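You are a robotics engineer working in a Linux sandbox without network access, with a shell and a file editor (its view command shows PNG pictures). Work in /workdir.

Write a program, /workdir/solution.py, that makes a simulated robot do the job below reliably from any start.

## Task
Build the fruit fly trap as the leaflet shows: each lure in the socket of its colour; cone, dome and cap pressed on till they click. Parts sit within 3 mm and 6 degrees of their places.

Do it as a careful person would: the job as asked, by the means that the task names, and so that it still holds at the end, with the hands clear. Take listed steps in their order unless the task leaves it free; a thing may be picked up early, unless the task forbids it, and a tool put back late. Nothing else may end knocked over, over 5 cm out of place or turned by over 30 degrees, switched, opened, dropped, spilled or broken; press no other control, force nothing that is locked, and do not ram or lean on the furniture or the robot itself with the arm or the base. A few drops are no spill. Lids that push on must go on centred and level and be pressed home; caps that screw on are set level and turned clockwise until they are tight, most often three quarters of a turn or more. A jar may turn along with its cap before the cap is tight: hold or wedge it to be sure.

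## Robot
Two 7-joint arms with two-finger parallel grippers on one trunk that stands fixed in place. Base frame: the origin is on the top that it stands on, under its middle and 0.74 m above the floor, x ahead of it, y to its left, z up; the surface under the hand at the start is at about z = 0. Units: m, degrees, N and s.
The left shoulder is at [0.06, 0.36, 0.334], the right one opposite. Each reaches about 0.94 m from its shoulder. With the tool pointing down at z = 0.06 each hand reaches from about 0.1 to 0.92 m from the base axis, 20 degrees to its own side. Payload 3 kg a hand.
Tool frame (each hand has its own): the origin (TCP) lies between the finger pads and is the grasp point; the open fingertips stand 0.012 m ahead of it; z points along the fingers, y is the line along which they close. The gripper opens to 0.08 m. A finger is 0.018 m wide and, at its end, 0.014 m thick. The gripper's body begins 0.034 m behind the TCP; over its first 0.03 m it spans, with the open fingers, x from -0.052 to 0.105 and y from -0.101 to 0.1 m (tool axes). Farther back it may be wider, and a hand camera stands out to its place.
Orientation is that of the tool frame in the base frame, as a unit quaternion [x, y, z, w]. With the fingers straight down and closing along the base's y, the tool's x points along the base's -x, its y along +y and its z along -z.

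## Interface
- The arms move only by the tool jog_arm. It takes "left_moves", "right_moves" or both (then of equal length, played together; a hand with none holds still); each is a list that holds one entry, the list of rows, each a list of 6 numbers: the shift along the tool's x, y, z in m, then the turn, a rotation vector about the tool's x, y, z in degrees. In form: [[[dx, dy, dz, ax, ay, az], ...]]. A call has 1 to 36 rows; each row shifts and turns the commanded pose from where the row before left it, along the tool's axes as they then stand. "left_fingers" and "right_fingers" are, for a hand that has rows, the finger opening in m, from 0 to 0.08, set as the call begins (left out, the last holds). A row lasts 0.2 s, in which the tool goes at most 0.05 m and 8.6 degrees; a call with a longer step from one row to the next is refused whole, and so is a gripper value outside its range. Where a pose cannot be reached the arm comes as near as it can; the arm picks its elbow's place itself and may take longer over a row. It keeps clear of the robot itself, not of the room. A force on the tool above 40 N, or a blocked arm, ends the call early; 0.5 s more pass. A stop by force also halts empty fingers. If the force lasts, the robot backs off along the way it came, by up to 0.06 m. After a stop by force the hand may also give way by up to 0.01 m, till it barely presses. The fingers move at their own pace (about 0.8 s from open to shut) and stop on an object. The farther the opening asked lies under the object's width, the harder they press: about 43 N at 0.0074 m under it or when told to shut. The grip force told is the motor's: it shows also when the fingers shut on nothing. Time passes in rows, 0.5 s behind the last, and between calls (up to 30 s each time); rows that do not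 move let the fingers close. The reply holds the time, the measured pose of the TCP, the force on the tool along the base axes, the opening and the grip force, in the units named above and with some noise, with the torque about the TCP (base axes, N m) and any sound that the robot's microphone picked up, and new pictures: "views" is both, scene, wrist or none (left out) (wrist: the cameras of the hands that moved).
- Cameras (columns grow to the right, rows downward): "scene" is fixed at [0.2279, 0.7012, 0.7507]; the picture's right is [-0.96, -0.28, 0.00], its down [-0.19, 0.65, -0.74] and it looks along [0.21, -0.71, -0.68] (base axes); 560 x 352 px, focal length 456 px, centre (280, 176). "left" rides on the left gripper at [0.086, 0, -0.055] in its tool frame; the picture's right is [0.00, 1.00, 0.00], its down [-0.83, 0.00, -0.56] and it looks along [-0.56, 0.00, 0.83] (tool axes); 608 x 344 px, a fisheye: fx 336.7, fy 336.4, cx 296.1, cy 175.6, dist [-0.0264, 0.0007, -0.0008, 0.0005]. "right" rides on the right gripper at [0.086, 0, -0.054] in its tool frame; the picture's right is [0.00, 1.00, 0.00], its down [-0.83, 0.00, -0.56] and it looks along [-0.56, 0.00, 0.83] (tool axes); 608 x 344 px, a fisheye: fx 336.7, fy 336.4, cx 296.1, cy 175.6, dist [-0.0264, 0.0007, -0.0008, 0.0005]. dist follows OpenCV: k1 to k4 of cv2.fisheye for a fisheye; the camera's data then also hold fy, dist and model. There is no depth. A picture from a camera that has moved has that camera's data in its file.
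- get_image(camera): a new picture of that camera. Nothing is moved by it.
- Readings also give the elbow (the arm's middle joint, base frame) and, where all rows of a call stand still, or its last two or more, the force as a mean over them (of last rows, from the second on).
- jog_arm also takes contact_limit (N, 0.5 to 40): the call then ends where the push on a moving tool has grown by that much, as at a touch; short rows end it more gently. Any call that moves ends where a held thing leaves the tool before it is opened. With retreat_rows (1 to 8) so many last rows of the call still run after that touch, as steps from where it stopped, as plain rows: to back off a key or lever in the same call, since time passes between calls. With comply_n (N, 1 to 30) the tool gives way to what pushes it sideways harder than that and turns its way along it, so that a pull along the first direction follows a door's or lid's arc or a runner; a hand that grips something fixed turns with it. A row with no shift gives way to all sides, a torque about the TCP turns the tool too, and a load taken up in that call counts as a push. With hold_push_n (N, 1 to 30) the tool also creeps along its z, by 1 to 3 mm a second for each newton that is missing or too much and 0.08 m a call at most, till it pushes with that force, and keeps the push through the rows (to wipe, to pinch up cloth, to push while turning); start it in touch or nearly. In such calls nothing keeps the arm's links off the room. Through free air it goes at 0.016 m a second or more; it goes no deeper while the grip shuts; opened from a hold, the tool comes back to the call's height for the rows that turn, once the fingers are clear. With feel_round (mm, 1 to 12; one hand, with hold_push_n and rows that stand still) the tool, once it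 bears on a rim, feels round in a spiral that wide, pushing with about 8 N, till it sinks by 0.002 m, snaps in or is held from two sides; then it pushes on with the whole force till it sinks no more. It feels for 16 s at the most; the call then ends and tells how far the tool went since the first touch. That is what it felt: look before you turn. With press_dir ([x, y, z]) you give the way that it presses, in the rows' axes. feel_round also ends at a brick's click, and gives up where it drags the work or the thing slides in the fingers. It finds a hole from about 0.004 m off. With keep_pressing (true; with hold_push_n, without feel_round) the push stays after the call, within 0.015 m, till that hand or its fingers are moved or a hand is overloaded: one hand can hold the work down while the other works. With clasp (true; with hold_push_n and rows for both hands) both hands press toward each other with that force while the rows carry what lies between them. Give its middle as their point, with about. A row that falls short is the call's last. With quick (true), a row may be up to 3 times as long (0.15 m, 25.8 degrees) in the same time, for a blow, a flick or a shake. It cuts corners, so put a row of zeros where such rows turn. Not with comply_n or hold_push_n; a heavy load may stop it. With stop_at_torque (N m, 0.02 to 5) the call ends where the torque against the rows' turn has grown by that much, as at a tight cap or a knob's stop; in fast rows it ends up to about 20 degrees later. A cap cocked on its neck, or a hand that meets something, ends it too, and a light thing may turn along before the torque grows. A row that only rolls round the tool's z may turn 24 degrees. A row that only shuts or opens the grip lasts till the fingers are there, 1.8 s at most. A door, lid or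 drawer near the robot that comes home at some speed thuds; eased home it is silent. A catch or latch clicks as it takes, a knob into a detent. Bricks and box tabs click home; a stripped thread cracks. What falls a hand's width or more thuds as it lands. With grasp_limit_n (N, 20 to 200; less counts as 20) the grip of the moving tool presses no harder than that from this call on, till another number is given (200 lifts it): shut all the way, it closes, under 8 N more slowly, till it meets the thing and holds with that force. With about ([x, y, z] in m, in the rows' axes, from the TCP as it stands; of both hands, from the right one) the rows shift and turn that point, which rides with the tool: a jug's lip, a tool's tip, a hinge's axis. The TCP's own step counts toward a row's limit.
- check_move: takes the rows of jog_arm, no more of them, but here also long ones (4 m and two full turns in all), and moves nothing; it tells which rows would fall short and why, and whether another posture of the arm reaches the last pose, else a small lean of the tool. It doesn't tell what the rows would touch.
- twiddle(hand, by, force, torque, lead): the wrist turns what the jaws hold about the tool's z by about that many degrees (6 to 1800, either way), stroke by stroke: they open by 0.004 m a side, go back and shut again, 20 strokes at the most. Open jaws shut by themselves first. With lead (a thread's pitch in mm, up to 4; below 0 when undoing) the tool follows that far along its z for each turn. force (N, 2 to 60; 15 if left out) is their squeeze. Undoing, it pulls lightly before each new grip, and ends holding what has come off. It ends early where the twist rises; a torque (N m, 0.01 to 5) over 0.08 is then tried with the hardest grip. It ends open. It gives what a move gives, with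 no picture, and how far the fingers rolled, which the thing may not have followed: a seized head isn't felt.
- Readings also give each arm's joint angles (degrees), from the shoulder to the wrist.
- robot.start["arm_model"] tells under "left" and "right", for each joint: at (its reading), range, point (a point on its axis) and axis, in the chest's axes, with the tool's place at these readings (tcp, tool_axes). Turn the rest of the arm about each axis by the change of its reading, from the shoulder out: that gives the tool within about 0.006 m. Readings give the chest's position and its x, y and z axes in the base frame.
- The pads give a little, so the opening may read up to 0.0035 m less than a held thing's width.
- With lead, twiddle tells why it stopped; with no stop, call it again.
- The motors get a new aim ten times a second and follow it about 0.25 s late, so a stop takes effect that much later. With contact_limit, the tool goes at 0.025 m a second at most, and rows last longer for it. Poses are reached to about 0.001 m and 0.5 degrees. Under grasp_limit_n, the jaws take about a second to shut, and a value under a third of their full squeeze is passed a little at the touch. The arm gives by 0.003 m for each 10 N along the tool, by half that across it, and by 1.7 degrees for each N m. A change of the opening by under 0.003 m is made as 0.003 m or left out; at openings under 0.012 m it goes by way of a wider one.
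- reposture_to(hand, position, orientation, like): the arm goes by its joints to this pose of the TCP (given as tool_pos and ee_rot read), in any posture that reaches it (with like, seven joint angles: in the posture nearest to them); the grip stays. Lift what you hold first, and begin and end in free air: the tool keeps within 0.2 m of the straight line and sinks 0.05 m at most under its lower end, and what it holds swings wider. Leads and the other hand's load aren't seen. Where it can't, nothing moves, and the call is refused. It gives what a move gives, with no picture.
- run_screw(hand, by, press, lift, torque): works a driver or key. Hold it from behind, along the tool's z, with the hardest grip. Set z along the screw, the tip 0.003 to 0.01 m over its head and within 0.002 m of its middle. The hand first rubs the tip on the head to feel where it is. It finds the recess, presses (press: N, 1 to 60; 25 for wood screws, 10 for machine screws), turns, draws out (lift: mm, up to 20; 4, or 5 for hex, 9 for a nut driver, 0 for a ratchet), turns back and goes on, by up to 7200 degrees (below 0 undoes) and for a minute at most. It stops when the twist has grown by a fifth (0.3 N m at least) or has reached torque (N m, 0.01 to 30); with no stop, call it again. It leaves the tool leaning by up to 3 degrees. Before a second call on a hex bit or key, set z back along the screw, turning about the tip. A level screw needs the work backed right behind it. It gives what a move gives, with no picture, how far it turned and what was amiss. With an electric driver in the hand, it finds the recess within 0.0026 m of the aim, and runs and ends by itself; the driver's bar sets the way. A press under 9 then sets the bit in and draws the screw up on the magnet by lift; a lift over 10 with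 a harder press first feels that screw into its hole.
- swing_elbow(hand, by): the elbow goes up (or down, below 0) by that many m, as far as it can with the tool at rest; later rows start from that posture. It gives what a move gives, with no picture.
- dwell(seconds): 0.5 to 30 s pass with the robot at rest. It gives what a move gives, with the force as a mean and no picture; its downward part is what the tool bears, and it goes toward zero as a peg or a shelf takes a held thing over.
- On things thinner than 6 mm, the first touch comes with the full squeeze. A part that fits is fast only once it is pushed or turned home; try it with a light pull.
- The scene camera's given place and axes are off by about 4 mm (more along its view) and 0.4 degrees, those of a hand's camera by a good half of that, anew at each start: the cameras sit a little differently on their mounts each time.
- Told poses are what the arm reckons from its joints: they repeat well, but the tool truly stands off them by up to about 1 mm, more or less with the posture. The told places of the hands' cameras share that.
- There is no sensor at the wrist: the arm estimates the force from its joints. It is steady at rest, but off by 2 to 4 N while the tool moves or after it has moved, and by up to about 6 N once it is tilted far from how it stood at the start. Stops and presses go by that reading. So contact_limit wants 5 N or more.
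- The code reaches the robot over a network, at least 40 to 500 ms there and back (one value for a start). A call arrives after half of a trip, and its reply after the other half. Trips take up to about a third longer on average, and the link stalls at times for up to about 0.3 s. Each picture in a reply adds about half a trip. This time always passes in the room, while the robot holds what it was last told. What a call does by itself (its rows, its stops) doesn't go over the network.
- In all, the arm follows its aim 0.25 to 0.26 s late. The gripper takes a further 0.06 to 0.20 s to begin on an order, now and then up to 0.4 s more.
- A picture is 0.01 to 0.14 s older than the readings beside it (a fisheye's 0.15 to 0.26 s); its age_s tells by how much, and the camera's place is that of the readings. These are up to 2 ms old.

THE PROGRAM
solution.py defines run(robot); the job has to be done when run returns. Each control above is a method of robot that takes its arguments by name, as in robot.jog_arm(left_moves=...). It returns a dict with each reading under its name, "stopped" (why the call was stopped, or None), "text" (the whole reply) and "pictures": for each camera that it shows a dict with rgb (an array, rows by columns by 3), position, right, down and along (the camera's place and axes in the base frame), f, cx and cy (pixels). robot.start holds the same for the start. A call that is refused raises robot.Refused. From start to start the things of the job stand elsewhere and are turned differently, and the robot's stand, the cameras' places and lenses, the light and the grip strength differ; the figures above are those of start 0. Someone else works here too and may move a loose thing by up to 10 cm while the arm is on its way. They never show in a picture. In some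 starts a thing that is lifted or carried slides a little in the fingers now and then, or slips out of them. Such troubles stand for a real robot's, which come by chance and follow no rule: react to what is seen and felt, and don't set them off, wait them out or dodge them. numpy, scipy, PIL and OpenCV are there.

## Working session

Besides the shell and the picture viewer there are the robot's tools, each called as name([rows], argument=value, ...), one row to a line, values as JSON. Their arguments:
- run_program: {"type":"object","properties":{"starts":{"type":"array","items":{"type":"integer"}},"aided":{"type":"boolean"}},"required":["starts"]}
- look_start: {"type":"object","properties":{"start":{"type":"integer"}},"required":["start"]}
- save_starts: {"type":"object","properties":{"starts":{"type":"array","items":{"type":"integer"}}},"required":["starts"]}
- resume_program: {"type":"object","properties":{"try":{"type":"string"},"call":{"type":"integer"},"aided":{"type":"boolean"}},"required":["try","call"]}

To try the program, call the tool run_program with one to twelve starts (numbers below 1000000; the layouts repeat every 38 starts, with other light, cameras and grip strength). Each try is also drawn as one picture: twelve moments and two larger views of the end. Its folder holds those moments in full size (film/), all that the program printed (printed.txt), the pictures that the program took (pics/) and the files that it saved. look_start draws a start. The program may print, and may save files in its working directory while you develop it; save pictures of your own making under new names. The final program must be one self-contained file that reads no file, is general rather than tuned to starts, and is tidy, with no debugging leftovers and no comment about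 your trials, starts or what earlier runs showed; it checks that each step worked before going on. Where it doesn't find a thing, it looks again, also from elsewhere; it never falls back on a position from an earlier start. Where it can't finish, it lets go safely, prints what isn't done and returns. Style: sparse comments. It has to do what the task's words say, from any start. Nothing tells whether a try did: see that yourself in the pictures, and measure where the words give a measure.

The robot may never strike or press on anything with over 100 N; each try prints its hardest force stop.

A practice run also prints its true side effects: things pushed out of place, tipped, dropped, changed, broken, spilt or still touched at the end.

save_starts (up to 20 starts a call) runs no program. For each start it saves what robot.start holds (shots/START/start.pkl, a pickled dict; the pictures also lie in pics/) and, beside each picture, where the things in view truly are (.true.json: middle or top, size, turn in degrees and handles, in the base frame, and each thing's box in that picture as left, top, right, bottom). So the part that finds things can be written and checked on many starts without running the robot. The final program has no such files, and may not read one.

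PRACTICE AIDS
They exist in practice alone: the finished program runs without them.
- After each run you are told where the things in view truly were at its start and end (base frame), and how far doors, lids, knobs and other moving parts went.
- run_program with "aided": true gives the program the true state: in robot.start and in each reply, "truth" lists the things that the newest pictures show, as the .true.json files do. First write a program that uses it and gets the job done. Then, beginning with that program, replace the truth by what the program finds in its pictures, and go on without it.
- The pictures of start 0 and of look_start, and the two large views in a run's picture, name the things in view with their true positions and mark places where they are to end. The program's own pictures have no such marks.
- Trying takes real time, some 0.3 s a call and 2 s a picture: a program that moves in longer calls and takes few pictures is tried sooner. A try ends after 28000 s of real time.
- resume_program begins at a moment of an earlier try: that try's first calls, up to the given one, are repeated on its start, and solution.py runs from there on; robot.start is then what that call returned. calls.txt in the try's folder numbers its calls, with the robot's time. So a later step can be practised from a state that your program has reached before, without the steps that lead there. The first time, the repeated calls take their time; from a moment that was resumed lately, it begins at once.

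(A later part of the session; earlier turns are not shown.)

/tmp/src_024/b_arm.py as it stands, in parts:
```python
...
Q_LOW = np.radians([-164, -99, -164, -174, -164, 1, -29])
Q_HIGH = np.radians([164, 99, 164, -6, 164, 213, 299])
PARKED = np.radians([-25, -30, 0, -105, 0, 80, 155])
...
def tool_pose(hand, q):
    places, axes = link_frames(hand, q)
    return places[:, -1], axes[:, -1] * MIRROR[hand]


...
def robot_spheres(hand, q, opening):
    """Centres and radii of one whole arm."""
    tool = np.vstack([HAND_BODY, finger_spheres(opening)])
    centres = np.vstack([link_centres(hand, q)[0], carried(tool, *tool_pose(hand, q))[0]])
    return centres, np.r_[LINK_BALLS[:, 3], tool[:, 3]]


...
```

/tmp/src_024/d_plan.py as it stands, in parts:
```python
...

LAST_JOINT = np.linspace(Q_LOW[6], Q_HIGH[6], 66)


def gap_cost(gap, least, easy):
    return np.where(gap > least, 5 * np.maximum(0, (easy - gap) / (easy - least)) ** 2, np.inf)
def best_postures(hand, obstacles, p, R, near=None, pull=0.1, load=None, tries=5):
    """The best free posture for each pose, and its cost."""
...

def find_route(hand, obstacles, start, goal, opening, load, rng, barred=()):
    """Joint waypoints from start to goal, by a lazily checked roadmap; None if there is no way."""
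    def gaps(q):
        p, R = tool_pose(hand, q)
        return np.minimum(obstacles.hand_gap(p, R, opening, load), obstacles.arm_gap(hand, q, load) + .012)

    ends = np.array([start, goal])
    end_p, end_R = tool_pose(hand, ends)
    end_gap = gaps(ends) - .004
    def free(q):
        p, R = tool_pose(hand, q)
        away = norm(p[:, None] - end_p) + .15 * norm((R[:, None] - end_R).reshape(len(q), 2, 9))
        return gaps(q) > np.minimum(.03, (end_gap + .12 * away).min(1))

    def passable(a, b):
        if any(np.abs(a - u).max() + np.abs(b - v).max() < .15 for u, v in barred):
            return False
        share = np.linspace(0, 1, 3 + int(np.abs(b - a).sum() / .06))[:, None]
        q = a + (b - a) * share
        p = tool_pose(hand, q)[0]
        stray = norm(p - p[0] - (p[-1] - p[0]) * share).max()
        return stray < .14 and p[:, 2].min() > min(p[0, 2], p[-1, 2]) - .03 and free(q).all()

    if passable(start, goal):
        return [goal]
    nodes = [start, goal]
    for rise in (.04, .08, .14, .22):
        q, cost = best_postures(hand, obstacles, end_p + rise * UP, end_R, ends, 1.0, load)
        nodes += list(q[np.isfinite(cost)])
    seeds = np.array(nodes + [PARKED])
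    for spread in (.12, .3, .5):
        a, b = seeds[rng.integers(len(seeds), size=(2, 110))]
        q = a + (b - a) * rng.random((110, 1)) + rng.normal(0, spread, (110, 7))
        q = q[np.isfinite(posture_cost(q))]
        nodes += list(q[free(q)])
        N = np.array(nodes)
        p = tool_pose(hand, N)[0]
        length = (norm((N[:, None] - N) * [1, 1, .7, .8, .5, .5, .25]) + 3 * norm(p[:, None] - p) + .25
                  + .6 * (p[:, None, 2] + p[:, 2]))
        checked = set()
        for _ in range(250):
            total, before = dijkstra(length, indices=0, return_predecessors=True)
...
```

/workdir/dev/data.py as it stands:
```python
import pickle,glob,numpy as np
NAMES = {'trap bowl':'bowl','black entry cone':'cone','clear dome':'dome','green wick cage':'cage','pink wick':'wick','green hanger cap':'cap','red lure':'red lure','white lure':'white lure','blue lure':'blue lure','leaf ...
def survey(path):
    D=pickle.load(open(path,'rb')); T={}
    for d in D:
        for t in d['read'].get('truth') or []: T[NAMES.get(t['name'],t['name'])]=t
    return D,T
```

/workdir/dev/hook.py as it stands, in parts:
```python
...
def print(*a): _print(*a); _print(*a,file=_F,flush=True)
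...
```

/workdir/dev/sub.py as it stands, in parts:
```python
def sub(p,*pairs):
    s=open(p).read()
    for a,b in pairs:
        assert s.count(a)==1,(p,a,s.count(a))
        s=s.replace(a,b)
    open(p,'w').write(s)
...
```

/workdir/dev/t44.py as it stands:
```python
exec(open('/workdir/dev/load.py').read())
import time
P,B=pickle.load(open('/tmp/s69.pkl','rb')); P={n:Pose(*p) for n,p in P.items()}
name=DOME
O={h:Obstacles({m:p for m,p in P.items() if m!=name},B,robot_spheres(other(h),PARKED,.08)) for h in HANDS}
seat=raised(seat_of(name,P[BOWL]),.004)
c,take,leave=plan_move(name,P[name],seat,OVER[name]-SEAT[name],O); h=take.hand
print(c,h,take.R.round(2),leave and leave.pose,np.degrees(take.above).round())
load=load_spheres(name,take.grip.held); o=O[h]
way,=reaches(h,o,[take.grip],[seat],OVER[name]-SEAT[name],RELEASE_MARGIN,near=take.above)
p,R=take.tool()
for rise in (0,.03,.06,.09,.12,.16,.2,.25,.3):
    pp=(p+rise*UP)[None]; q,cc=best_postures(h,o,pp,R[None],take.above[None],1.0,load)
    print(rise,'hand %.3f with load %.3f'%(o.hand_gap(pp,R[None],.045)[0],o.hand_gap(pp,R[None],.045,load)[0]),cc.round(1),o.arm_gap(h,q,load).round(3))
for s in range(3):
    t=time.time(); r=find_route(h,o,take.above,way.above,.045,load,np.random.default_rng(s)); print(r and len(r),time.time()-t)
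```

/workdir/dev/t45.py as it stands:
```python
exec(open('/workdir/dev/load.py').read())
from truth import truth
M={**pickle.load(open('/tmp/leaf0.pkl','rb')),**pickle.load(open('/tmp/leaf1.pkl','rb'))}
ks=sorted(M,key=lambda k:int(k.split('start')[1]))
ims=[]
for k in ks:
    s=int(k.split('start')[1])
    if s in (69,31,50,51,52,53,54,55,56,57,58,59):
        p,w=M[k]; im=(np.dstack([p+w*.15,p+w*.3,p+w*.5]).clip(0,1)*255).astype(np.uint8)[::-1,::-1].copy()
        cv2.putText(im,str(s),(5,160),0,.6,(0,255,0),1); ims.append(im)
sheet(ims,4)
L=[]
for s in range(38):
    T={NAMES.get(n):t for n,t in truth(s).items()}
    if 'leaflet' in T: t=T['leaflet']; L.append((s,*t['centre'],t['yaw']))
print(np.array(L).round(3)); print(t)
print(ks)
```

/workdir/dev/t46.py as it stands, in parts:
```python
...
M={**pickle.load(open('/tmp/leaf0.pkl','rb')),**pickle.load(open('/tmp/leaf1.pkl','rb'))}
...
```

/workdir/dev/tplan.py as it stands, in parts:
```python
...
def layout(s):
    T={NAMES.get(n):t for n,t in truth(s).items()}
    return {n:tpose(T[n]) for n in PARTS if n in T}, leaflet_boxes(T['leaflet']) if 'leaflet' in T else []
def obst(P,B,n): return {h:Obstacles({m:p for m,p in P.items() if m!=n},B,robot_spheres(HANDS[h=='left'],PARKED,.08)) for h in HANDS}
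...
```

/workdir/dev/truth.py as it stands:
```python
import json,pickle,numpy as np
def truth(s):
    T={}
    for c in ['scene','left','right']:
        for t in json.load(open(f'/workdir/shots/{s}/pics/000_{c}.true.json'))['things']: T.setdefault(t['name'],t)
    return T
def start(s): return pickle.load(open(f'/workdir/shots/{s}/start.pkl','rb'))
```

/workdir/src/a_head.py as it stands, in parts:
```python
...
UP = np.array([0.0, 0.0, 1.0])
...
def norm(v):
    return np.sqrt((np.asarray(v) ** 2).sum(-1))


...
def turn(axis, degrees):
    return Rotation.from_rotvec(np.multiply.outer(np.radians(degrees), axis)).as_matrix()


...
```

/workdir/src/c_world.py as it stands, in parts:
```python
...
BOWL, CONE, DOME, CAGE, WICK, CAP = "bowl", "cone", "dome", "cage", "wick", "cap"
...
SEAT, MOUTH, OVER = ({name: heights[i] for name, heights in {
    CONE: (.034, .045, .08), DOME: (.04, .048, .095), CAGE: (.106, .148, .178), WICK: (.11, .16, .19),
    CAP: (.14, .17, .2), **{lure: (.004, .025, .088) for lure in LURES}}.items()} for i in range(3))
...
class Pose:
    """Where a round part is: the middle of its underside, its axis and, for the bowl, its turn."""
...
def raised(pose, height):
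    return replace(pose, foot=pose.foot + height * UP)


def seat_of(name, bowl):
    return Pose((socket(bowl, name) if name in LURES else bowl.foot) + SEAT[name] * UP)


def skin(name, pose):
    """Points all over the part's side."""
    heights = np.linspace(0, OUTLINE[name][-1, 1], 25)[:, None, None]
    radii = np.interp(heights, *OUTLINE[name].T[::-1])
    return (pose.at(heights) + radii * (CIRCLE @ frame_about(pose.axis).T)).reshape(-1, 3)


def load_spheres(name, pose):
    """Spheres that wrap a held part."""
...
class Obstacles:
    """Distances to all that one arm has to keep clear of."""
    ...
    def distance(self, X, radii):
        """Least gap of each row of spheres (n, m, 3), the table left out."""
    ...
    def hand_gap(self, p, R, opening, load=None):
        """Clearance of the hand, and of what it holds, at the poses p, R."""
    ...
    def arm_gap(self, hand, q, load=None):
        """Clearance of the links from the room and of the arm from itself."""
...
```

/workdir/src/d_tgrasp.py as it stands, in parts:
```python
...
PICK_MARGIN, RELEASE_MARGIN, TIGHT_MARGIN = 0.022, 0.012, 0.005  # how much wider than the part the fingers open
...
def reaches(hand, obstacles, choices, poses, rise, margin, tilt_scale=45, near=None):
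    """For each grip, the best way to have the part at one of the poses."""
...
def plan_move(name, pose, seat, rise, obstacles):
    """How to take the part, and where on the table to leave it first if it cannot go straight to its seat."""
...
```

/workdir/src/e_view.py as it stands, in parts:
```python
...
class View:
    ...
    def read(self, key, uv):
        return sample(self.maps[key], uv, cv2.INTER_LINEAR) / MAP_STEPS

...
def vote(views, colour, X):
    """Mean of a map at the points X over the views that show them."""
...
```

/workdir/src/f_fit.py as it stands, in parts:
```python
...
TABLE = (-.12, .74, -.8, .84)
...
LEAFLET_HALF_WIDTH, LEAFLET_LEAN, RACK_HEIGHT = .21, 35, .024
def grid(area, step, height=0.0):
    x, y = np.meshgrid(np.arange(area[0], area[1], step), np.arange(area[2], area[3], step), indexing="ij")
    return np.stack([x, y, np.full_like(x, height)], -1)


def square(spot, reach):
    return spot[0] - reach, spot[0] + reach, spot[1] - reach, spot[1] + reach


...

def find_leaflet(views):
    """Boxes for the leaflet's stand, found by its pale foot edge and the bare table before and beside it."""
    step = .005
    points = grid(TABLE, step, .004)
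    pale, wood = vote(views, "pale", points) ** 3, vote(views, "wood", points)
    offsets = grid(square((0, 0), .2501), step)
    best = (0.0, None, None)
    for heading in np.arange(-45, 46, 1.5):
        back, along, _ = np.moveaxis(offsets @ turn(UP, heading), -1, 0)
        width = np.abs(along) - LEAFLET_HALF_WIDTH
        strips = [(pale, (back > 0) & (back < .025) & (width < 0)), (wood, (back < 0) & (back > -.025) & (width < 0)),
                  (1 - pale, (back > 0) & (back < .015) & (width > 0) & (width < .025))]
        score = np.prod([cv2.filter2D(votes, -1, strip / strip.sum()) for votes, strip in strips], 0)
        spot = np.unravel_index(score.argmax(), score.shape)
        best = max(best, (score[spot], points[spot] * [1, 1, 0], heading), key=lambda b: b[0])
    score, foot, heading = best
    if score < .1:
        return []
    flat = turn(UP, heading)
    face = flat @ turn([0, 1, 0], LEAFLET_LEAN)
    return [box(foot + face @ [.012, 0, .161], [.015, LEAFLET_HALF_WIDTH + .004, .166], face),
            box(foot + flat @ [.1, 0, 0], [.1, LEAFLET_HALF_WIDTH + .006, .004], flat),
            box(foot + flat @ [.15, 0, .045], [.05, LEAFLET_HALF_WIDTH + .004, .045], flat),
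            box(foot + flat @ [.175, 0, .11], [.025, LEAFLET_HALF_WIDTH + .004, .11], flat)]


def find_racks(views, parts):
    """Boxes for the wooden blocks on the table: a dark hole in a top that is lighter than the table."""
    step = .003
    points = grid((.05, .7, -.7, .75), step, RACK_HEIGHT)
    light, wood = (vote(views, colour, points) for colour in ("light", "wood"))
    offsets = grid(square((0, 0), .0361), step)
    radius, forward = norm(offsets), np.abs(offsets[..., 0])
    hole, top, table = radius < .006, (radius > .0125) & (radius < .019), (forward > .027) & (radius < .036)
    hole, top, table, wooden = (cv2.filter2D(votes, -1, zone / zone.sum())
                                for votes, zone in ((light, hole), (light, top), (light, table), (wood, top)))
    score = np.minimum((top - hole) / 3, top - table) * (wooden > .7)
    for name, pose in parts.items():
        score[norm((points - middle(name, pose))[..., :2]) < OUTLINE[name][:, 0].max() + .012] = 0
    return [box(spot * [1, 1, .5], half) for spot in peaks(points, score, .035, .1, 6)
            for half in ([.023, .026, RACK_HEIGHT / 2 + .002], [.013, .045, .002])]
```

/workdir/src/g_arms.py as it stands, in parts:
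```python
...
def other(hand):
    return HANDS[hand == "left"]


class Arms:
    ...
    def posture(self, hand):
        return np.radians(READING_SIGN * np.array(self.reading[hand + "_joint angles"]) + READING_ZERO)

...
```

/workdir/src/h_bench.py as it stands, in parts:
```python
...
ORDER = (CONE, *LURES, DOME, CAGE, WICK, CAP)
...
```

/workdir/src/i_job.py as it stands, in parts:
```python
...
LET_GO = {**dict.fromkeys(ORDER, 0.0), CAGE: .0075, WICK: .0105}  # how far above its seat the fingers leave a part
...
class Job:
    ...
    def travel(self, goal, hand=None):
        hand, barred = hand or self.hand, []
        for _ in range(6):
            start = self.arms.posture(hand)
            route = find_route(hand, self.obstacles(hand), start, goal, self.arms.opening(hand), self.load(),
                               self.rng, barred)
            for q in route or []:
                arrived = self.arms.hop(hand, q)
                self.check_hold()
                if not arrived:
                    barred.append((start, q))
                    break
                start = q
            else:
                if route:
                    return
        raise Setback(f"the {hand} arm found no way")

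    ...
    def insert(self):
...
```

```bash
cd /workdir && sed -i 's/if s in (69,31,50,51,52,53,54,55,56,57,58,59):/if s in (16,35,47,9,49,32,33,18,27,1,23,36):/' dev/t45.py && cd dev && python t45.py >/dev/null; cat > t47.py <<'E'
exec(open('/workdir/dev/t46.py').read().split('def scores')[0])
import sys
def scores(pale,wood):
    pale=pale.astype(float)**3; wood=wood.astype(float); out=[]
    for heading in np.arange(-45,46,1.5):
        back,along,_=np.moveaxis(offsets@turn(UP,heading),-1,0)
        width=np.abs(along)-LEAFLET_HALF_WIDTH
        strips=[(pale,(back>0)&(back<.025)&(width<0)),(wood,(back<0)&(back>-.025)&(width<0)),(1-pale,(back>0)&(back<.015)&(width>0)&(width<.025)),
           (wood,(back>.015)&(back<.06)&(width>.07)&(width<.16))]
        out.append([cv2.filter2D(votes,-1,s/s.sum()) for votes,s in strips])
    return np.array(out)
offsets=grid(square((0,0),.4001),step)
R=[]
for k in ks:
    s=int(k.split('start')[1]); t={NAMES.get(n):t for n,t in truth(s%38).items()}['leaflet']
    flat=turn(UP,t['yaw']+90); foot=np.array([*t['centre'][:2],0])+flat@[-.0965,0,0]
    F=scores(*M[k]); S=F[:,:3].prod(1)*np.minimum(1,F[:,3]/.3); near=norm((points-foot)[...,:2])<.15
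    St=S*near; i=np.unravel_index(St.argmax(),S.shape); e=flat.T@(points[i[1:]]-foot)
    Sf=S*~near; j=np.unravel_index(Sf.argmax(),S.shape)
    R.append((s,St.max(),Sf.max(),e[0]*1000,e[1]*1000,-45+1.5*i[0]-t['yaw']-90,F[i[0],3,i[1],i[2]],*(points[j[1:]]-foot)[:2]))
np.set_printoptions(suppress=True,linewidth=200)
R=np.array(R); print('true min',R[:,1].min().round(3),'false max',R[:,2].max().round(3),'err max',np.abs(R[:,3:6]).max(0).round(1),'wood min',R[:,6].min())
print(R[np.argsort(R[:,1]-R[:,2])[:10]].round(2))
E
time python t47.py
```

```text
true min 0.283 false max 0.37 err max [6.4 9.8 2. ] wood min 0.47282873256039315
[[16.    0.28  0.18 -1.24 -0.09  0.5   0.75 -0.36 -0.19]
 [ 4.    0.42  0.28 -0.5  -0.69 -0.5   0.63  0.    0.16]
 [69.    0.45  0.31 -2.68 -3.54 -0.5   0.93 -0.    0.15]
 [35.    0.46  0.3  -0.04 -0.29  0.5   0.82 -0.03  0.15]
 [47.    0.46  0.3  -2.42 -4.18  0.    0.57  0.01  0.15]
 [ 2.    0.47  0.3  -1.69  3.28  0.    0.93  0.02 -0.15]
 [18.    0.48  0.31  0.5  -2.    0.    0.91  0.   -0.15]
 [37.    0.5   0.33 -3.54 -0.49  0.5   0.47 -0.01 -0.21]
 [36.    0.47  0.3  -4.94  5.7   0.    0.83 -0.   -0.15]
 [25.    0.44  0.26 -3.5   0.    0.    0.93 -0.   -0.15]]
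real	1m9.916s
user	1m4.282s
sys	0m4.826s
```

View /tmp/m1.png

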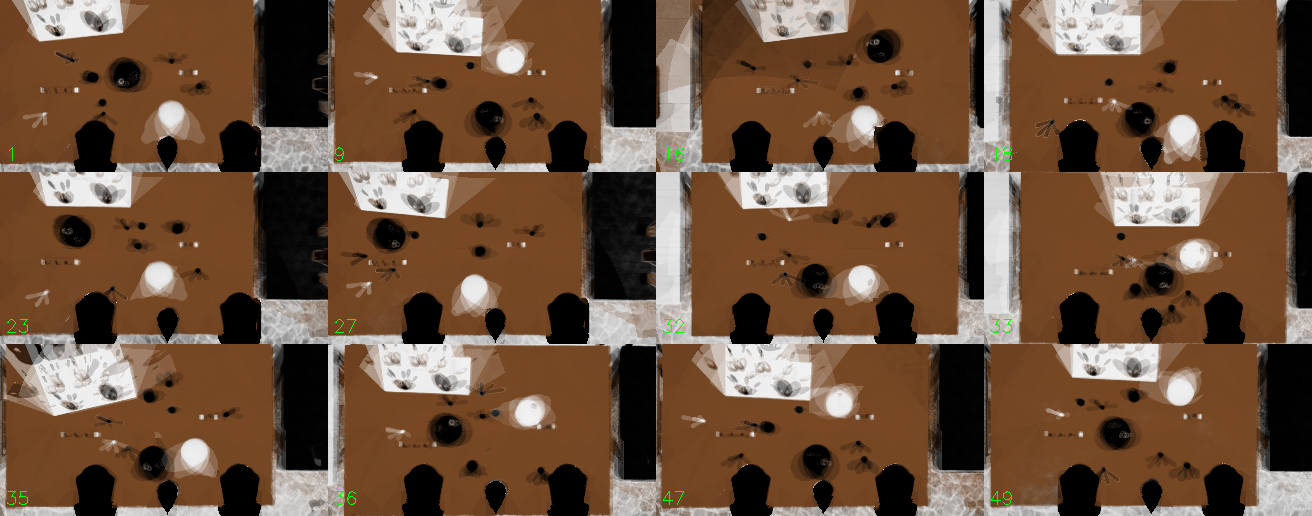

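```bash
cd /workdir && ls runs | tail -15; ls runs/029_start69 runs/029_start69/film; cat > dev/t47.py <<'E'
exec(open('/workdir/dev/t46.py').read().split('def scores')[0])
def scores(pale,wood):
    pale=pale.astype(float)**3; wood=wood.astype(float); out=[]
    def share(votes,zone): return cv2.filter2D(votes,-1,zone/zone.sum())
    for heading in np.arange(-45,46,1.5):
        back,along,_=np.moveaxis(offsets@turn(UP,heading),-1,0)
        beside=np.abs(along)-LEAFLET_HALF_WIDTH
        edge=(back>0)&(back<.025)&(beside<0)
        thirds=[share(pale,edge&(np.abs(along-mid)<.07)) for mid in (-.14,0,.14)]
        out.append(np.cbrt(np.prod(thirds,0))*share(wood,(back<0)&(back>-.025)&(beside<0))*share(1-pale,(back>0)&(back<.015)&(beside>0)&(beside<.025))*np.minimum(1,share(wood,(back>.015)&(back<.06)&(beside>.07)&(beside<.16))/.3))
    return np.array(out)
offsets=grid(square((0,0),.3801),step)
R=[]
for k in ks:
    s=int(k.split('start')[1]); t={NAMES.get(n):t for n,t in truth(s%38).items()}['leaflet']
    flat=turn(UP,t['yaw']+90); foot=np.array([*t['centre'][:2],0])+flat@[-.0965,0,0]
    S=scores(*M[k]); near=norm((points-foot)[...,:2])<.15
    St=S*near; i=np.unravel_index(St.argmax(),S.shape); e=flat.T@(points[i[1:]]-foot)
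    Sf=S*~near; j=np.unravel_index(Sf.argmax(),S.shape)
    R.append((s,St.max(),Sf.max(),e[0]*1000,e[1]*1000,-45+1.5*i[0]-t['yaw']-90,*(points[j[1:]]-foot)[:2]))
np.set_printoptions(suppress=True,linewidth=200)
R=np.array(R); print('true min',R[:,1].min().round(3),'false max',R[:,2].max().round(3),'err max',np.abs(R[:,3:6]).max(0).round(1))
print(R[np.argsort(R[:,1]-R[:,2])[:10]].round(2))
E
cd dev; time python t47.py
```

```text
028_start65
028_start66
028_start67
028_start68
029_start69
029_start70
029_start71
029_start72
029_start73
029_start74
029_start75
029_start76
029_start78
029_start79
030_start69
runs/029_start69:
calls.txt
film
film.png
pics
printed.txt
solution.py

runs/029_start69/film:
00_0s.png
01_19s.png
02_44s.png
03_66s.png
04_115s.png
05_147s.png
06_177s.png
07_225s.png
08_266s.png
09_311s.png
10_388s.png
11_464s.png
true min 0.282 false max 0.32 err max [6.4 9.8 2. ]
[[16.    0.28  0.11 -1.24 -0.09  0.5   0.12 -0.1 ]
 [37.    0.5   0.32 -3.54 -0.49  0.5  -0.01 -0.21]
 [47.    0.46  0.25 -2.42 -4.18  0.   -0.01 -0.22]
 [69.    0.45  0.22 -2.68 -3.54 -0.5   0.22 -0.71]
 [ 9.    0.51  0.27 -2.68  0.81  0.   -0.01 -0.22]
 [35.    0.45  0.19 -0.04 -0.29  0.5  -0.02  0.15]
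 [ 4.    0.42  0.15 -0.5  -0.69 -0.5   0.07  0.13]
 [49.    0.51  0.23 -0.73  1.91  0.   -0.02 -0.2 ]
 [ 2.    0.47  0.18 -1.69  3.28  0.   -0.06 -0.27]
 [36.    0.47  0.18 -4.94  5.7   0.    0.07  0.14]]
real	1m27.784s
user	1m26.956s
sys	0m0.231s
```

```bash
cd /workdir && cat dev/sub.py && python - <<'E'
import sys; sys.path.insert(0,'dev')
from sub import sub
s=open('src/f_fit.py').read()
a=s.index('def find_leaflet'); b=s.index('    score, foot, heading = best')
s=s[:a]+'''def zone_mean(votes, zone):
    return cv2.filter2D(votes, -1, zone / zone.sum(), borderType=cv2.BORDER_CONSTANT)


def find_leaflet(views):
    """Boxes for the leaflet's stand, found by its pale foot edge and the bare table before and beside it."""
    step = .005
    points = grid(TABLE, step, .004)
    pale, wood = vote(views, "pale", points) ** 3, vote(views, "wood", points)
    offsets = grid(square((0, 0), .3801), step)
    best = (0.0, None, None)
    for heading in np.arange(-45, 46, 1.5):
        back, along, _ = np.moveaxis(offsets @ turn(UP, heading), -1, 0)
        beside = np.abs(along) - LEAFLET_HALF_WIDTH
        thirds = [zone_mean(pale, (back > 0) & (back < .025) & (np.abs(along - mid) < .07)) for mid in (-.14, 0, .14)]
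        before = zone_mean(wood, (back < 0) & (back > -.025) & (beside < 0))
        ends = zone_mean(1 - pale, (back > 0) & (back < .015) & (beside > 0) & (beside < .025))
        beyond = zone_mean(wood, (back > .015) & (back < .06) & (beside > .07) & (beside < .16))  # not the table's edge
        score = np.cbrt(np.prod(thirds, 0)) * before * ends * np.minimum(1, beyond / .3)
        spot = np.unravel_index(score.argmax(), score.shape)
        best = max(best, (score[spot], points[spot] * [1, 1, 0], heading), key=lambda b: b[0])
'''+s[b:]
s=s.replace('''    hole, top, table, wooden = (cv2.filter2D(votes, -1, zone / zone.sum())
                                for votes, zone in ((light, hole), (light, top), (light, table), (wood, top)))
''','''    hole, top, table, wooden = map(zone_mean, (light, light, light, wood), (hole, top, table, top))
''')
open('src/f_fit.py','w').write(s)
E
python - <<'E'
import glob,cv2,numpy as np
ims=[]
for r in sorted(glob.glob('/workdir/runs/029_*')):
    F=sorted(glob.glob(r+'/film/*.png')); a,b=cv2.imread(F[0]),cv2.imread(F[-1])
    ims.append(cv2.resize(cv2.addWeighted(a,.5,b,.5,0),None,fx=.6,fy=.6,interpolation=cv2.INTER_AREA))
print(a.shape)
while len(ims)%4: ims.append(ims[0]*0)
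cv2.imwrite('/tmp/m1.png',np.vstack([np.hstack(ims[i:i+4]) for i in range(0,len(ims),4)]))
E
```

```text
def sub(p,*pairs):
    s=open(p).read()
    for a,b in pairs:
        assert s.count(a)==1,(p,a,s.count(a))
        s=s.replace(a,b)
    open(p,'w').write(s)
def between(p,a,b,new):
    s=open(p).read(); i=s.index(a); j=s.index(b,i) if b else len(s)
    open(p,'w').write(s[:i]+new+s[j:])
(400, 640, 3)
```

View /tmp/m1.png

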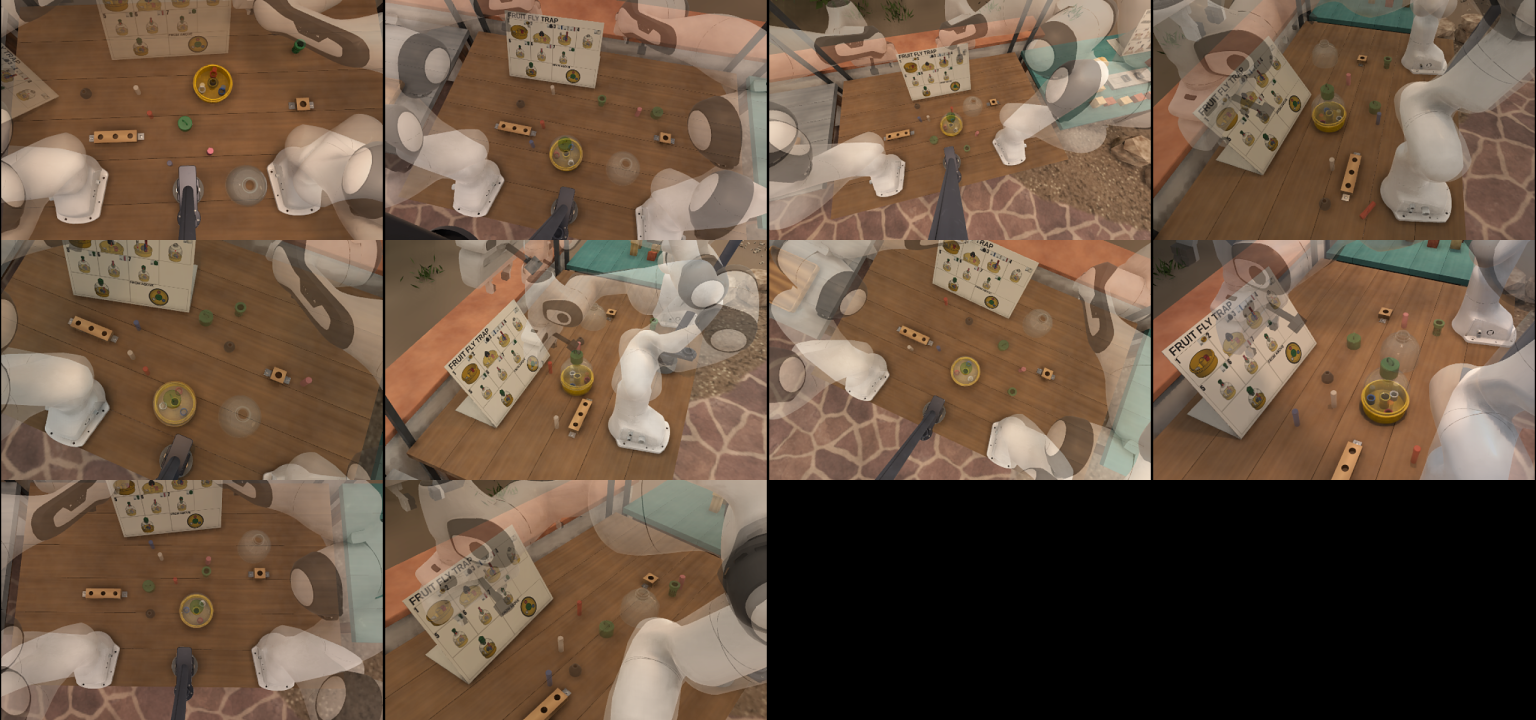

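```bash
cd /workdir && python - <<'E'
import glob,cv2,numpy as np
ims=[]
for r in sorted(glob.glob('/workdir/runs/02[1234568]_*')):
    F=sorted(glob.glob(r+'/film/*.png'))
    if not F: continue
    a,b=cv2.imread(F[0]),cv2.imread(F[-1])
    im=cv2.resize(cv2.addWeighted(a,.5,b,.5,0),None,fx=.3,fy=.3,interpolation=cv2.INTER_AREA)
    cv2.putText(im,r.split('/')[-1].replace('start',''),(2,116),0,.4,(0,255,0),1); ims.append(im)
print(len(ims))
while len(ims)%8: ims.append(ims[0]*0)
cv2.imwrite('/tmp/m1.png',np.vstack([np.hstack(ims[i:i+8]) for i in range(0,len(ims),8)]))
E
```

```text
66
```

View /tmp/m1.png

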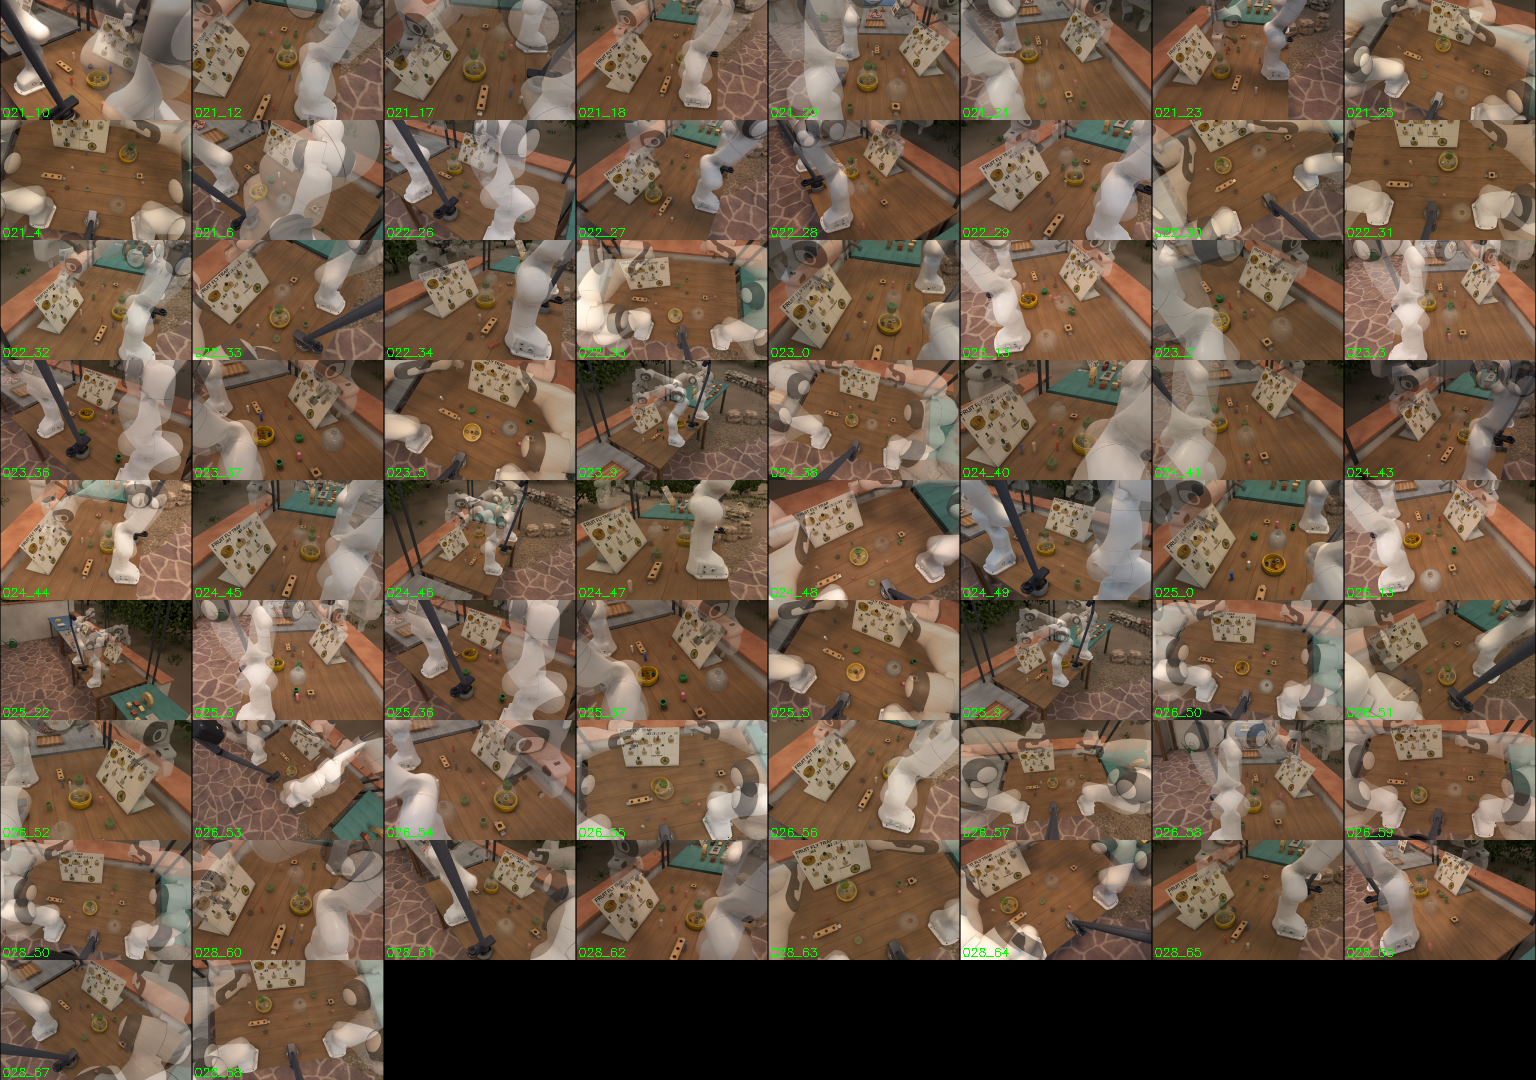

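```bash
cd /workdir && cat dev/lib.py && cd dev && time python t44.py; cat mc.py
```

```text
import glob,sys,os
os.chdir('/workdir'); sys.path.insert(0,'/workdir/dev')
exec('\n'.join(open(f).read() for f in sorted(glob.glob('/workdir/src/*.py'))))
5.530460734417106 left [[-0.46 -0.87 -0.2 ]
 [-0.79  0.5  -0.35]
 [ 0.41  0.   -0.91]] None [  17.   42.   70. -134.  -70.  156.   19.]
0 hand 0.023 with load -0.000 [1.2] [0.024]
0.03 hand 0.024 with load 0.006 [1.1] [0.026]
0.06 hand 0.034 with load 0.008 [2.7] [0.013]
0.09 hand 0.016 with load 0.008 [1.1] [0.024]
0.12 hand 0.003 with load 0.003 [1.3] [0.032]
0.16 hand -0.013 with load -0.013 [1.4] [0.025]
0.2 hand -0.018 with load -0.018 [1.6] [0.034]
0.25 hand -0.005 with load -0.005 [1.9] [0.04]
0.3 hand -0.013 with load -0.013 [2.3] [0.047]
None 0.753781795501709
None 0.8317344188690186
None 0.8582344055175781
exec(open('/workdir/dev/load.py').read())
from tplan import layout
import time
def surface(name,pose):
    o=np.vstack([OUTLINE[name]]+[[(.003,.057)]]*(name==CAP)); t=np.linspace(0,len(o)-1,len(o)*4)
    r=np.interp(t,np.arange(len(o)),o[:,0]); z=np.interp(t,np.arange(len(o)),o[:,1])
    ring=CIRCLE@frame_about(pose.axis).T
    return (pose.foot+z[:,None,None]*pose.axis+r[:,None,None]*ring).reshape(-1,3)
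def obst(P,B,n): return {h:Obstacles({m:p for m,p in P.items() if m!=n},B,robot_spheres(HANDS[h=='left'],PARKED,.08)) for h in HANDS}
def true_gap(P,B,n,pose):
    X=surface(n,pose); g=[1]
    for m,p in P.items():
        if m==n: continue
        if m in (BOWL,TRAP): g.append((norm((X-p.foot)[:,:2])-np.interp(X[:,2],[0,.04],[.0618,.068])).min())
        else: g.append(ring_distance(X,p,BULK[m]).min()-1e-4)
    for c,h,R in B: g.append(norm(np.maximum(np.abs((X-c)@R)-(h-.003),0)).min()-1e-4)
    for h in HANDS: g.append((norm((X-SHOULDER*MIRROR[h])[:,:2])-.08).min())
    g.append((norm(X[:,:2])-.052).min())
    return min(g)
def scene(seed):
    rng=np.random.default_rng(seed)
    while True:
        s=int(rng.integers(38)); P,B=layout(s)
        if all(n in P for n in PARTS) and B: break
    B=list(B)
    for n in (1,3):
        while True:
            c=np.array([rng.uniform(.15,.5),rng.uniform(-.5,.5),.012])
            if all(norm(c-p.foot)>.07+OUTLINE[m][:,0].max()+.015*n for m,p in P.items()) and min(norm(c-b[0]) for b in B)>.15: break
        B.append(box(c,[.023,.012+.014*n,.014]))
    k=int(rng.choice([0,1,2,3,4,5,6,7],p=[.14,.14,.14,.14,.02,.14,.14,.14])); name=ORDER[k]; bowl=P[BOWL]
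    for n in ORDER[:k]: P[n]=seat_of(n,bowl)
    if k>4:
        for n in (BOWL,CONE,DOME)+LURES: del P[n]
        P[TRAP]=bowl
    home=P[name].foot
    while True:
        f=0 if rng.random()<.6 else rng.random(); spot=home+(bowl.foot-home)*f+rng.normal(0,.025,3)
        leans=LEANS[name][1:]; lean=rng.choice(leans,p={CONE:[.88,.12],CAGE:[.85,.15],DOME:[1,0,0],CAP:[.6,.35,.05]}.get(name,[1.]))
        hd=rng.uniform(0,360); pose=resting(name,spot,lean,hd)
        if true_gap(P,B,name,pose)>0: break
    if name in LURES+(WICK,CAP):
        d=turn(UP,hd+90)[:,0]*.002
        for _ in range(int(rng.exponential(25))):
            nxt=replace(pose,foot=pose.foot+d)
            if true_gap(P,B,name,nxt)<0: break
            pose=nxt
    P[name]=pose
    return s,name,P,B,bowl
def pitch(g): return 'E' if abs(g.held.axis[1])>.9 else round(np.degrees(np.arctan2(g.held.axis[0],-g.held.axis[2])))
def settle(name,pose): return resting(name,middle(name,pose)) if lean_of(pose)<50 else pose
def solve(seed):
    s,name,P,B,bowl=scene(seed); t=time.time(); g=true_gap(P,B,name,P[name])
    txt='%d L%d %s lean %d at %s gap %.0f:'%(seed,s,name,lean_of(P[name]),middle(name,P[name])[:2].round(2),g*1000)
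    seat=raised(seat_of(name,bowl),LET_GO[name]+.004); ok=False; moved_=[]; taken=[]
    for k in range(8):
        c,take,leave=plan_move(name,P[name],seat,OVER[name]-SEAT[name],obst(P,B,name))
        if np.isfinite(c):
            txt+=' %s%s:%.0f'%(take.hand[0],pitch(take.grip),c)
            if leave is None: ok=True; break
            P[name]=settle(name,leave.pose); txt+='>%d'%lean_of(leave.pose); continue
        near=sorted((n for n in P if n in ORDER[ORDER.index(name):] and norm(middle(n,P[n])-middle(name,P[name]))<.16),key=lambda n:norm(middle(n,P[n])-middle(name,P[name]))+moved_.count(n))
        for n in near:
            take=plan_shift(n,P[n],obst(P,B,n))
            if take.hand: break
        else: break
        moved_.append(n); taken.append(middle(n,P[n]))
        w=plan_leave(n,take.grip,take.hand,obst(P,B,n)[take.hand],taken)
        if not w.hand: txt+=' NOWHERE'; break
        P[n]=settle(n,w.pose); txt+=' [%s %s%s:%.0f>%d]'%(n if n!=name else 'shift',take.hand[0],pitch(take.grip),take.cost,lean_of(w.pose))
    return txt+(' OK' if ok else ' FAIL')+' %.0fs'%(time.time()-t)
if __name__=='__main__':
    for seed in range(int(sys.argv[1]),int(sys.argv[2])): print(solve(seed),flush=True)
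real	0m3.520s
user	0m3.518s
sys	0m0.109s
```

```bash
cd /workdir && nproc && cat > dev/t48.py <<'E'
import sys; A=sys.argv[1:]
exec(open('/workdir/dev/tplan.py').read().split("if __name__")[0])
out=[]
for s in range(int(A[0]),38,2):
    P,B=layout(s)
    if BOWL not in P: continue
    bowl=P[BOWL]; rng=np.random.default_rng(s)
    for n in ORDER:
        seat=seat_of(n,bowl); rs=raised(seat,LET_GO[n]+.004)
        if n in P:
          for rep in range(6 if n==DOME else 1):
            Q=dict(P)
            if rep:
                Q[n]=replace(P[n],foot=P[n].foot+[*rng.normal(0,.03,2),0])
                if obst(Q,B,n)['left'].distance(skin(n,Q[n])[None],0)[0]<-.008: continue
            O=obst(Q,B,n); c,take,leave=plan_move(n,Q[n],rs,OVER[n]-SEAT[n],O)
            if take is None or not np.isfinite(c): print(s,n,rep,'no plan',Q[n].foot.round(3)); continue
            h=take.hand; goal=leave or reaches(h,O[h],[take.grip],[rs],OVER[n]-SEAT[n],RELEASE_MARGIN,near=take.above)[0]
            ser={m:(p.foot,p.axis,p.yaw) for m,p in Q.items()}
            out.append((s,n,rep,'go',h,ser,B,PARKED,take.behind,.08,None))
            if goal.hand: out.append((s,n,rep,'carry',h,{m:v for m,v in ser.items() if m!=n},B,take.above,goal.above,take.grip.width,load_spheres(n,take.grip.held)))
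        P[n]=seat
pickle.dump(out,open('/tmp/routes%s.pkl'%A[0],'wb')); print(len(out))
E
cd dev && (time python t48.py 0 & python t48.py 1; wait)
```

```text
2
1 red lure 0 no plan [0.168 0.317 0.   ]
470
468
real	1m31.639s
user	1m30.070s
sys	0m0.205s
```

```bash
cd /workdir && cat > dev/t49.py <<'E'
import sys,time; A=sys.argv[1:]
exec(open('/workdir/dev/load.py').read())
T=pickle.load(open('/tmp/routes%s.pkl'%A[0],'rb')); fails=0; t0=time.time(); hops=[]
for s,n,rep,kind,h,P,B,a,b,opening,load in T:
    o=Obstacles({m:Pose(*p) for m,p in P.items()},B,robot_spheres(other(h),PARKED,.08)); rng=np.random.default_rng(0); res=[]
    for k in range(6):
        r=find_route(h,o,a,b,opening,load,rng,(),*([WIDENINGS[k]] if 'WIDENINGS' in globals() else [])); res.append(r and len(r))
        if r: hops.append(len(r)); break
    if len(res)>1: print(s,n,rep,kind,h,res,tool_pose(h,np.array([a,b]))[0].round(2).tolist(),flush=True)
    fails+=not r
print(len(T),'fails',fails,'hops',np.bincount(hops),'%.0fs'%(time.time()-t0))
E
cd dev && (python t49.py 0 > /tmp/o0 & python t49.py 1 > /tmp/o1; wait; cat /tmp/o0 /tmp/o1)
```

```text
4 dome 3 carry left [None, 4] [[0.08, -0.16, 0.16], [0.53, -0.2, 0.2]]
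468 fails 0 hops [  0  82 372  12   2] 40s
31 dome 0 carry left [None, None, None, None, None, None] [[0.01, -0.19, 0.16], [0.36, -0.1, 0.2]]
31 dome 1 carry left [None, None, None, None, None, None] [[-0.0, -0.18, 0.16], [0.36, -0.1, 0.2]]
31 dome 3 go left [None, None, 3] [[0.39, 0.52, 0.63], [0.05, -0.16, 0.17]]
31 dome 3 carry left [None, None, None, None, None, None] [[0.03, -0.18, 0.16], [0.36, -0.1, 0.2]]
31 dome 4 go left [None, None, 3] [[0.39, 0.52, 0.63], [0.05, -0.16, 0.17]]
31 dome 4 carry left [None, None, None, None, None, None] [[0.03, -0.18, 0.16], [0.36, -0.1, 0.2]]
33 cage 0 go left [None, None, None, None, 3] [[0.39, 0.52, 0.63], [0.06, -0.11, 0.12]]
33 cage 0 carry left [None, 3] [[0.05, -0.1, 0.11], [0.22, -0.04, 0.24]]
470 fails 4 hops [  0 107 345  12   2] 105s
```

```bash
cd /workdir && python - <<'E'
import sys; sys.path.insert(0,'dev')
from sub import sub
sub('src/d_plan.py',
('''LAST_JOINT = np.linspace(Q_LOW[6], Q_HIGH[6], 66)
''','''LAST_JOINT = np.linspace(Q_LOW[6], Q_HIGH[6], 66)
# How fast the clearance has to grow with the distance from a route's ends, try by try.
WIDENINGS = (.12, .08, .05, .05, .03, .03)
'''),
('load, rng, barred=()):','load, rng, barred, widening):'),
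('(end_gap + .12 * away)','(end_gap + widening * away)'),
('''    nodes = [start, goal]
    for rise in (.04, .08, .14, .22):
        q, cost = best_postures(hand, obstacles, end_p + rise * UP, end_R, ends, 1.0, load)
        nodes += list(q[np.isfinite(cost)])
    seeds = np.array(nodes + [PARKED])
    for spread in (.12, .3, .5):
        a, b = seeds[rng.integers(len(seeds), size=(2, 110))]
        q = a + (b - a) * rng.random((110, 1)) + rng.normal(0, spread, (110, 7))
''','''    nodes = [start, goal, *beside_ends(np.outer([.04, .08, .14, .22], UP))]
    seeds = np.array(nodes + [PARKED])
    for spread in (.12, .3, .5):
        a, b = seeds[rng.integers(len(seeds), size=(2, 110))]
        q = a + (b - a) * rng.random((110, 1)) + rng.normal(0, spread, (110, 7))
        q = np.vstack([q, beside_ends(rng.normal([0, 0, .04], [.1, .1, .04], (30, 3)))])
'''),
('''    if passable(start, goal):
        return [goal]
''','''    def beside_ends(shifts):
        end = np.tile([0, 1], len(shifts))
        q, cost = best_postures(hand, obstacles, end_p[end] + shifts.repeat(2, 0), end_R[end], ends[end], 1.0, load)
        return q[np.isfinite(cost)]

    if passable(start, goal):
        return [goal]
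'''))
sub('src/i_job.py',('''        for _ in range(6):
            start = self.arms.posture(hand)''','''        for widening in WIDENINGS:
            start = self.arms.posture(hand)'''),('self.rng, barred)','self.rng, barred, widening)'))
E
cd dev && (python t49.py 0 > /tmp/o0 & python t49.py 1 > /tmp/o1; wait; cat /tmp/o0 /tmp/o1)
```

```text
468 fails 0 hops [  0  82 371  13   2] 48s
13 dome 0 carry right [None, None, 3] [[0.22, -0.45, 0.16], [0.17, -0.08, 0.2]]
31 dome 0 carry left [None, None, None, None, None, 3] [[0.01, -0.19, 0.16], [0.36, -0.1, 0.2]]
31 dome 1 carry left [None, None, None, None, 4] [[-0.0, -0.18, 0.16], [0.36, -0.1, 0.2]]
31 dome 3 carry left [None, None, 4] [[0.03, -0.18, 0.16], [0.36, -0.1, 0.2]]
31 dome 4 carry left [None, None, None, None, 2] [[0.03, -0.18, 0.16], [0.36, -0.1, 0.2]]
33 cage 0 go left [None, 3] [[0.39, 0.52, 0.63], [0.06, -0.11, 0.12]]
33 cage 0 carry left [None, None, None, 3] [[0.05, -0.1, 0.11], [0.22, -0.04, 0.24]]
470 fails 0 hops [  0 107 347  14   2] 119s
```

```bash
cd /workdir && cat > dev/t50.py <<'E'
exec(open('/workdir/dev/load.py').read())
T=pickle.load(open('/tmp/routes1.pkl','rb'))
for s,n,rep,kind,h,P,B,a,b,opening,load in T:
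    if (s,n,rep,kind) not in ((31,DOME,0,'carry'),(33,CAGE,0,'carry')): continue
    o=Obstacles({m:Pose(*p) for m,p in P.items()},B,robot_spheres(other(h),PARKED,.08))
    print(s,np.degrees([a,b]).round(),{m:p[0][:2].round(2).tolist() for m,p in P.items()})
    p,R=tool_pose(h,a)
    for dz in (0,.04):
      for dy in (-.03,0,.03,.06):
        row=''
        for dx in (0,.03,.06,.1,.15,.2):
            pp=p+[dx,dy,dz]; q,c=best_postures(h,o,pp,R,a[None],1.0,load)
            row+=' | %3.0f %3.0f %3.0f %4.1f'%(o.hand_gap(pp,R,opening)[0]*1e3,o.hand_gap(pp,R,opening,load)[0]*1e3,o.arm_gap(h,q,load)[0]*1e3,min(99,np.abs(q-a).sum()))
        print(dz,'%.2f'%dy,row)
E
cd dev; python t50.py
```

```text
31 [[  17.   42.   70. -134.  -70.  157.   19.]
 [  63.    7.   -4. -134.  -39.  147.   92.]] {'bowl': [0.36, -0.1], 'cap': [0.22, 0.0], 'cage': [0.48, -0.41], 'cone': [0.36, -0.1], 'wick': [0.12, -0.08], 'red lure': [0.4, -0.1], 'white lure': [0.34, -0.06], 'blue lure': [0.33, -0.13]}
0 -0.03  |  14 -21  12  0.8 |  12 -28   4  0.6 |  -4 -28   1  0.6 | -15 -20   9  0.9 |  -7  -7  32  1.2 |  21  21  57  1.8
0 0.00  |  33   7  12  0.6 |  23   2  31  0.6 |   7   0  29  0.8 |  -3  -3  36  0.8 |   7   7  56  1.1 |  32  32  68  1.7
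0 0.03  |  30  29   7  0.8 |  34  32  24  0.7 |  24  22  47  0.9 |  16   9  63  1.1 |  25  17  69  1.2 |  48  31  68  1.7
0 0.06  |  -0  -1 -18  1.0 |   6   3   6  1.1 |  24   3  33  1.3 |  39  -3  68  1.4 |  47  -3  69  1.4 |  68  23  68  1.9
0.04 -0.03  | -15 -21   4  0.7 |  -9 -28  -5  0.8 | -34 -34  -8  0.9 | -53 -53  -0  1.2 | -38 -38  25  1.6 |  -1  -1  50  2.0
0.04 0.00  |  10   7  26  0.6 |   2   2  24  0.9 | -19 -19  22  1.1 | -33 -33  28  1.2 | -19 -19  49  1.6 |  12  12  68  2.1
0.04 0.03  |  30  30  11  1.1 |  20  20  31  1.1 |   4   4  52  1.2 |  -7  -7  57  1.4 |   5   5  69  1.7 |  31  31  68  2.1
0.04 0.06  |   0   0 -11  1.3 |  10  10  13  1.3 |  29  20  41  1.4 |  21  21  72  1.6 |  30  30  69  1.9 |  54  51  68  2.3
33 [[  21.   31.   64. -138.  -31.  138.   64.]
 [  27.  -12.   37. -143.   23.  126.   49.]] {'bowl': [0.22, -0.04], 'dome': [0.22, -0.04], 'cap': [0.15, 0.08], 'cone': [0.22, -0.04], 'wick': [0.13, -0.18], 'red lure': [0.22, -0.0], 'white lure': [0.18, -0.06], 'blue lure': [0.25, -0.06]}
0 -0.03  |  40  40  -4  0.5 |  26  26  -1  0.5 |  11  11   9  0.7 |  -3  -3  29  0.7 |  -0  -0  54  0.9 |  14   9  64  1.2
0 0.00  |  29  29  10  0.0 |  20  20  28  0.2 |  -8  -8  36  0.4 |  -8  -8  42  0.7 |  -9 -21  32  0.9 |  -2 -17  43  1.1
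0 0.03  |  -0  -0  23  0.9 |  14  10  24  0.6 |  -2  -2  45  0.7 |  -9 -18  26  0.9 | -10 -21  17  0.9 |  -5 -21  28  1.2
0 0.06  | -13 -21   5  1.0 |   7 -18  33  0.9 |  11   9  42  1.2 |  -9 -21  19  1.2 |  -9 -21  13  1.2 |  -9 -21  20  1.3
0.04 -0.03  |  44  44   6  0.5 |  44  44   0  0.7 |  37  37  -1  0.8 |  33  25   9  0.9 |  26   8  36  1.1 |  36  13  67  1.3
0.04 0.00  |  38  34  27  0.9 |  41  39  25  0.8 |  32  32  24  0.9 |  20   4  32  1.0 |   6 -16  56  1.1 |  24 -10  74  1.4
0.04 0.03  |  16   9  17  0.9 |  24  10  32  1.1 |  33  22  50  1.3 |  10 -11  57  1.3 |  -5 -21  55  1.4 |  17 -21  63  1.4
0.04 0.06  |  11 -21  33  1.4 |  20 -18  46  1.3 |  24   9  65  1.4 |  14 -15  57  1.5 |  -5 -21  53  1.7 |  -5 -21  58  1.7
```

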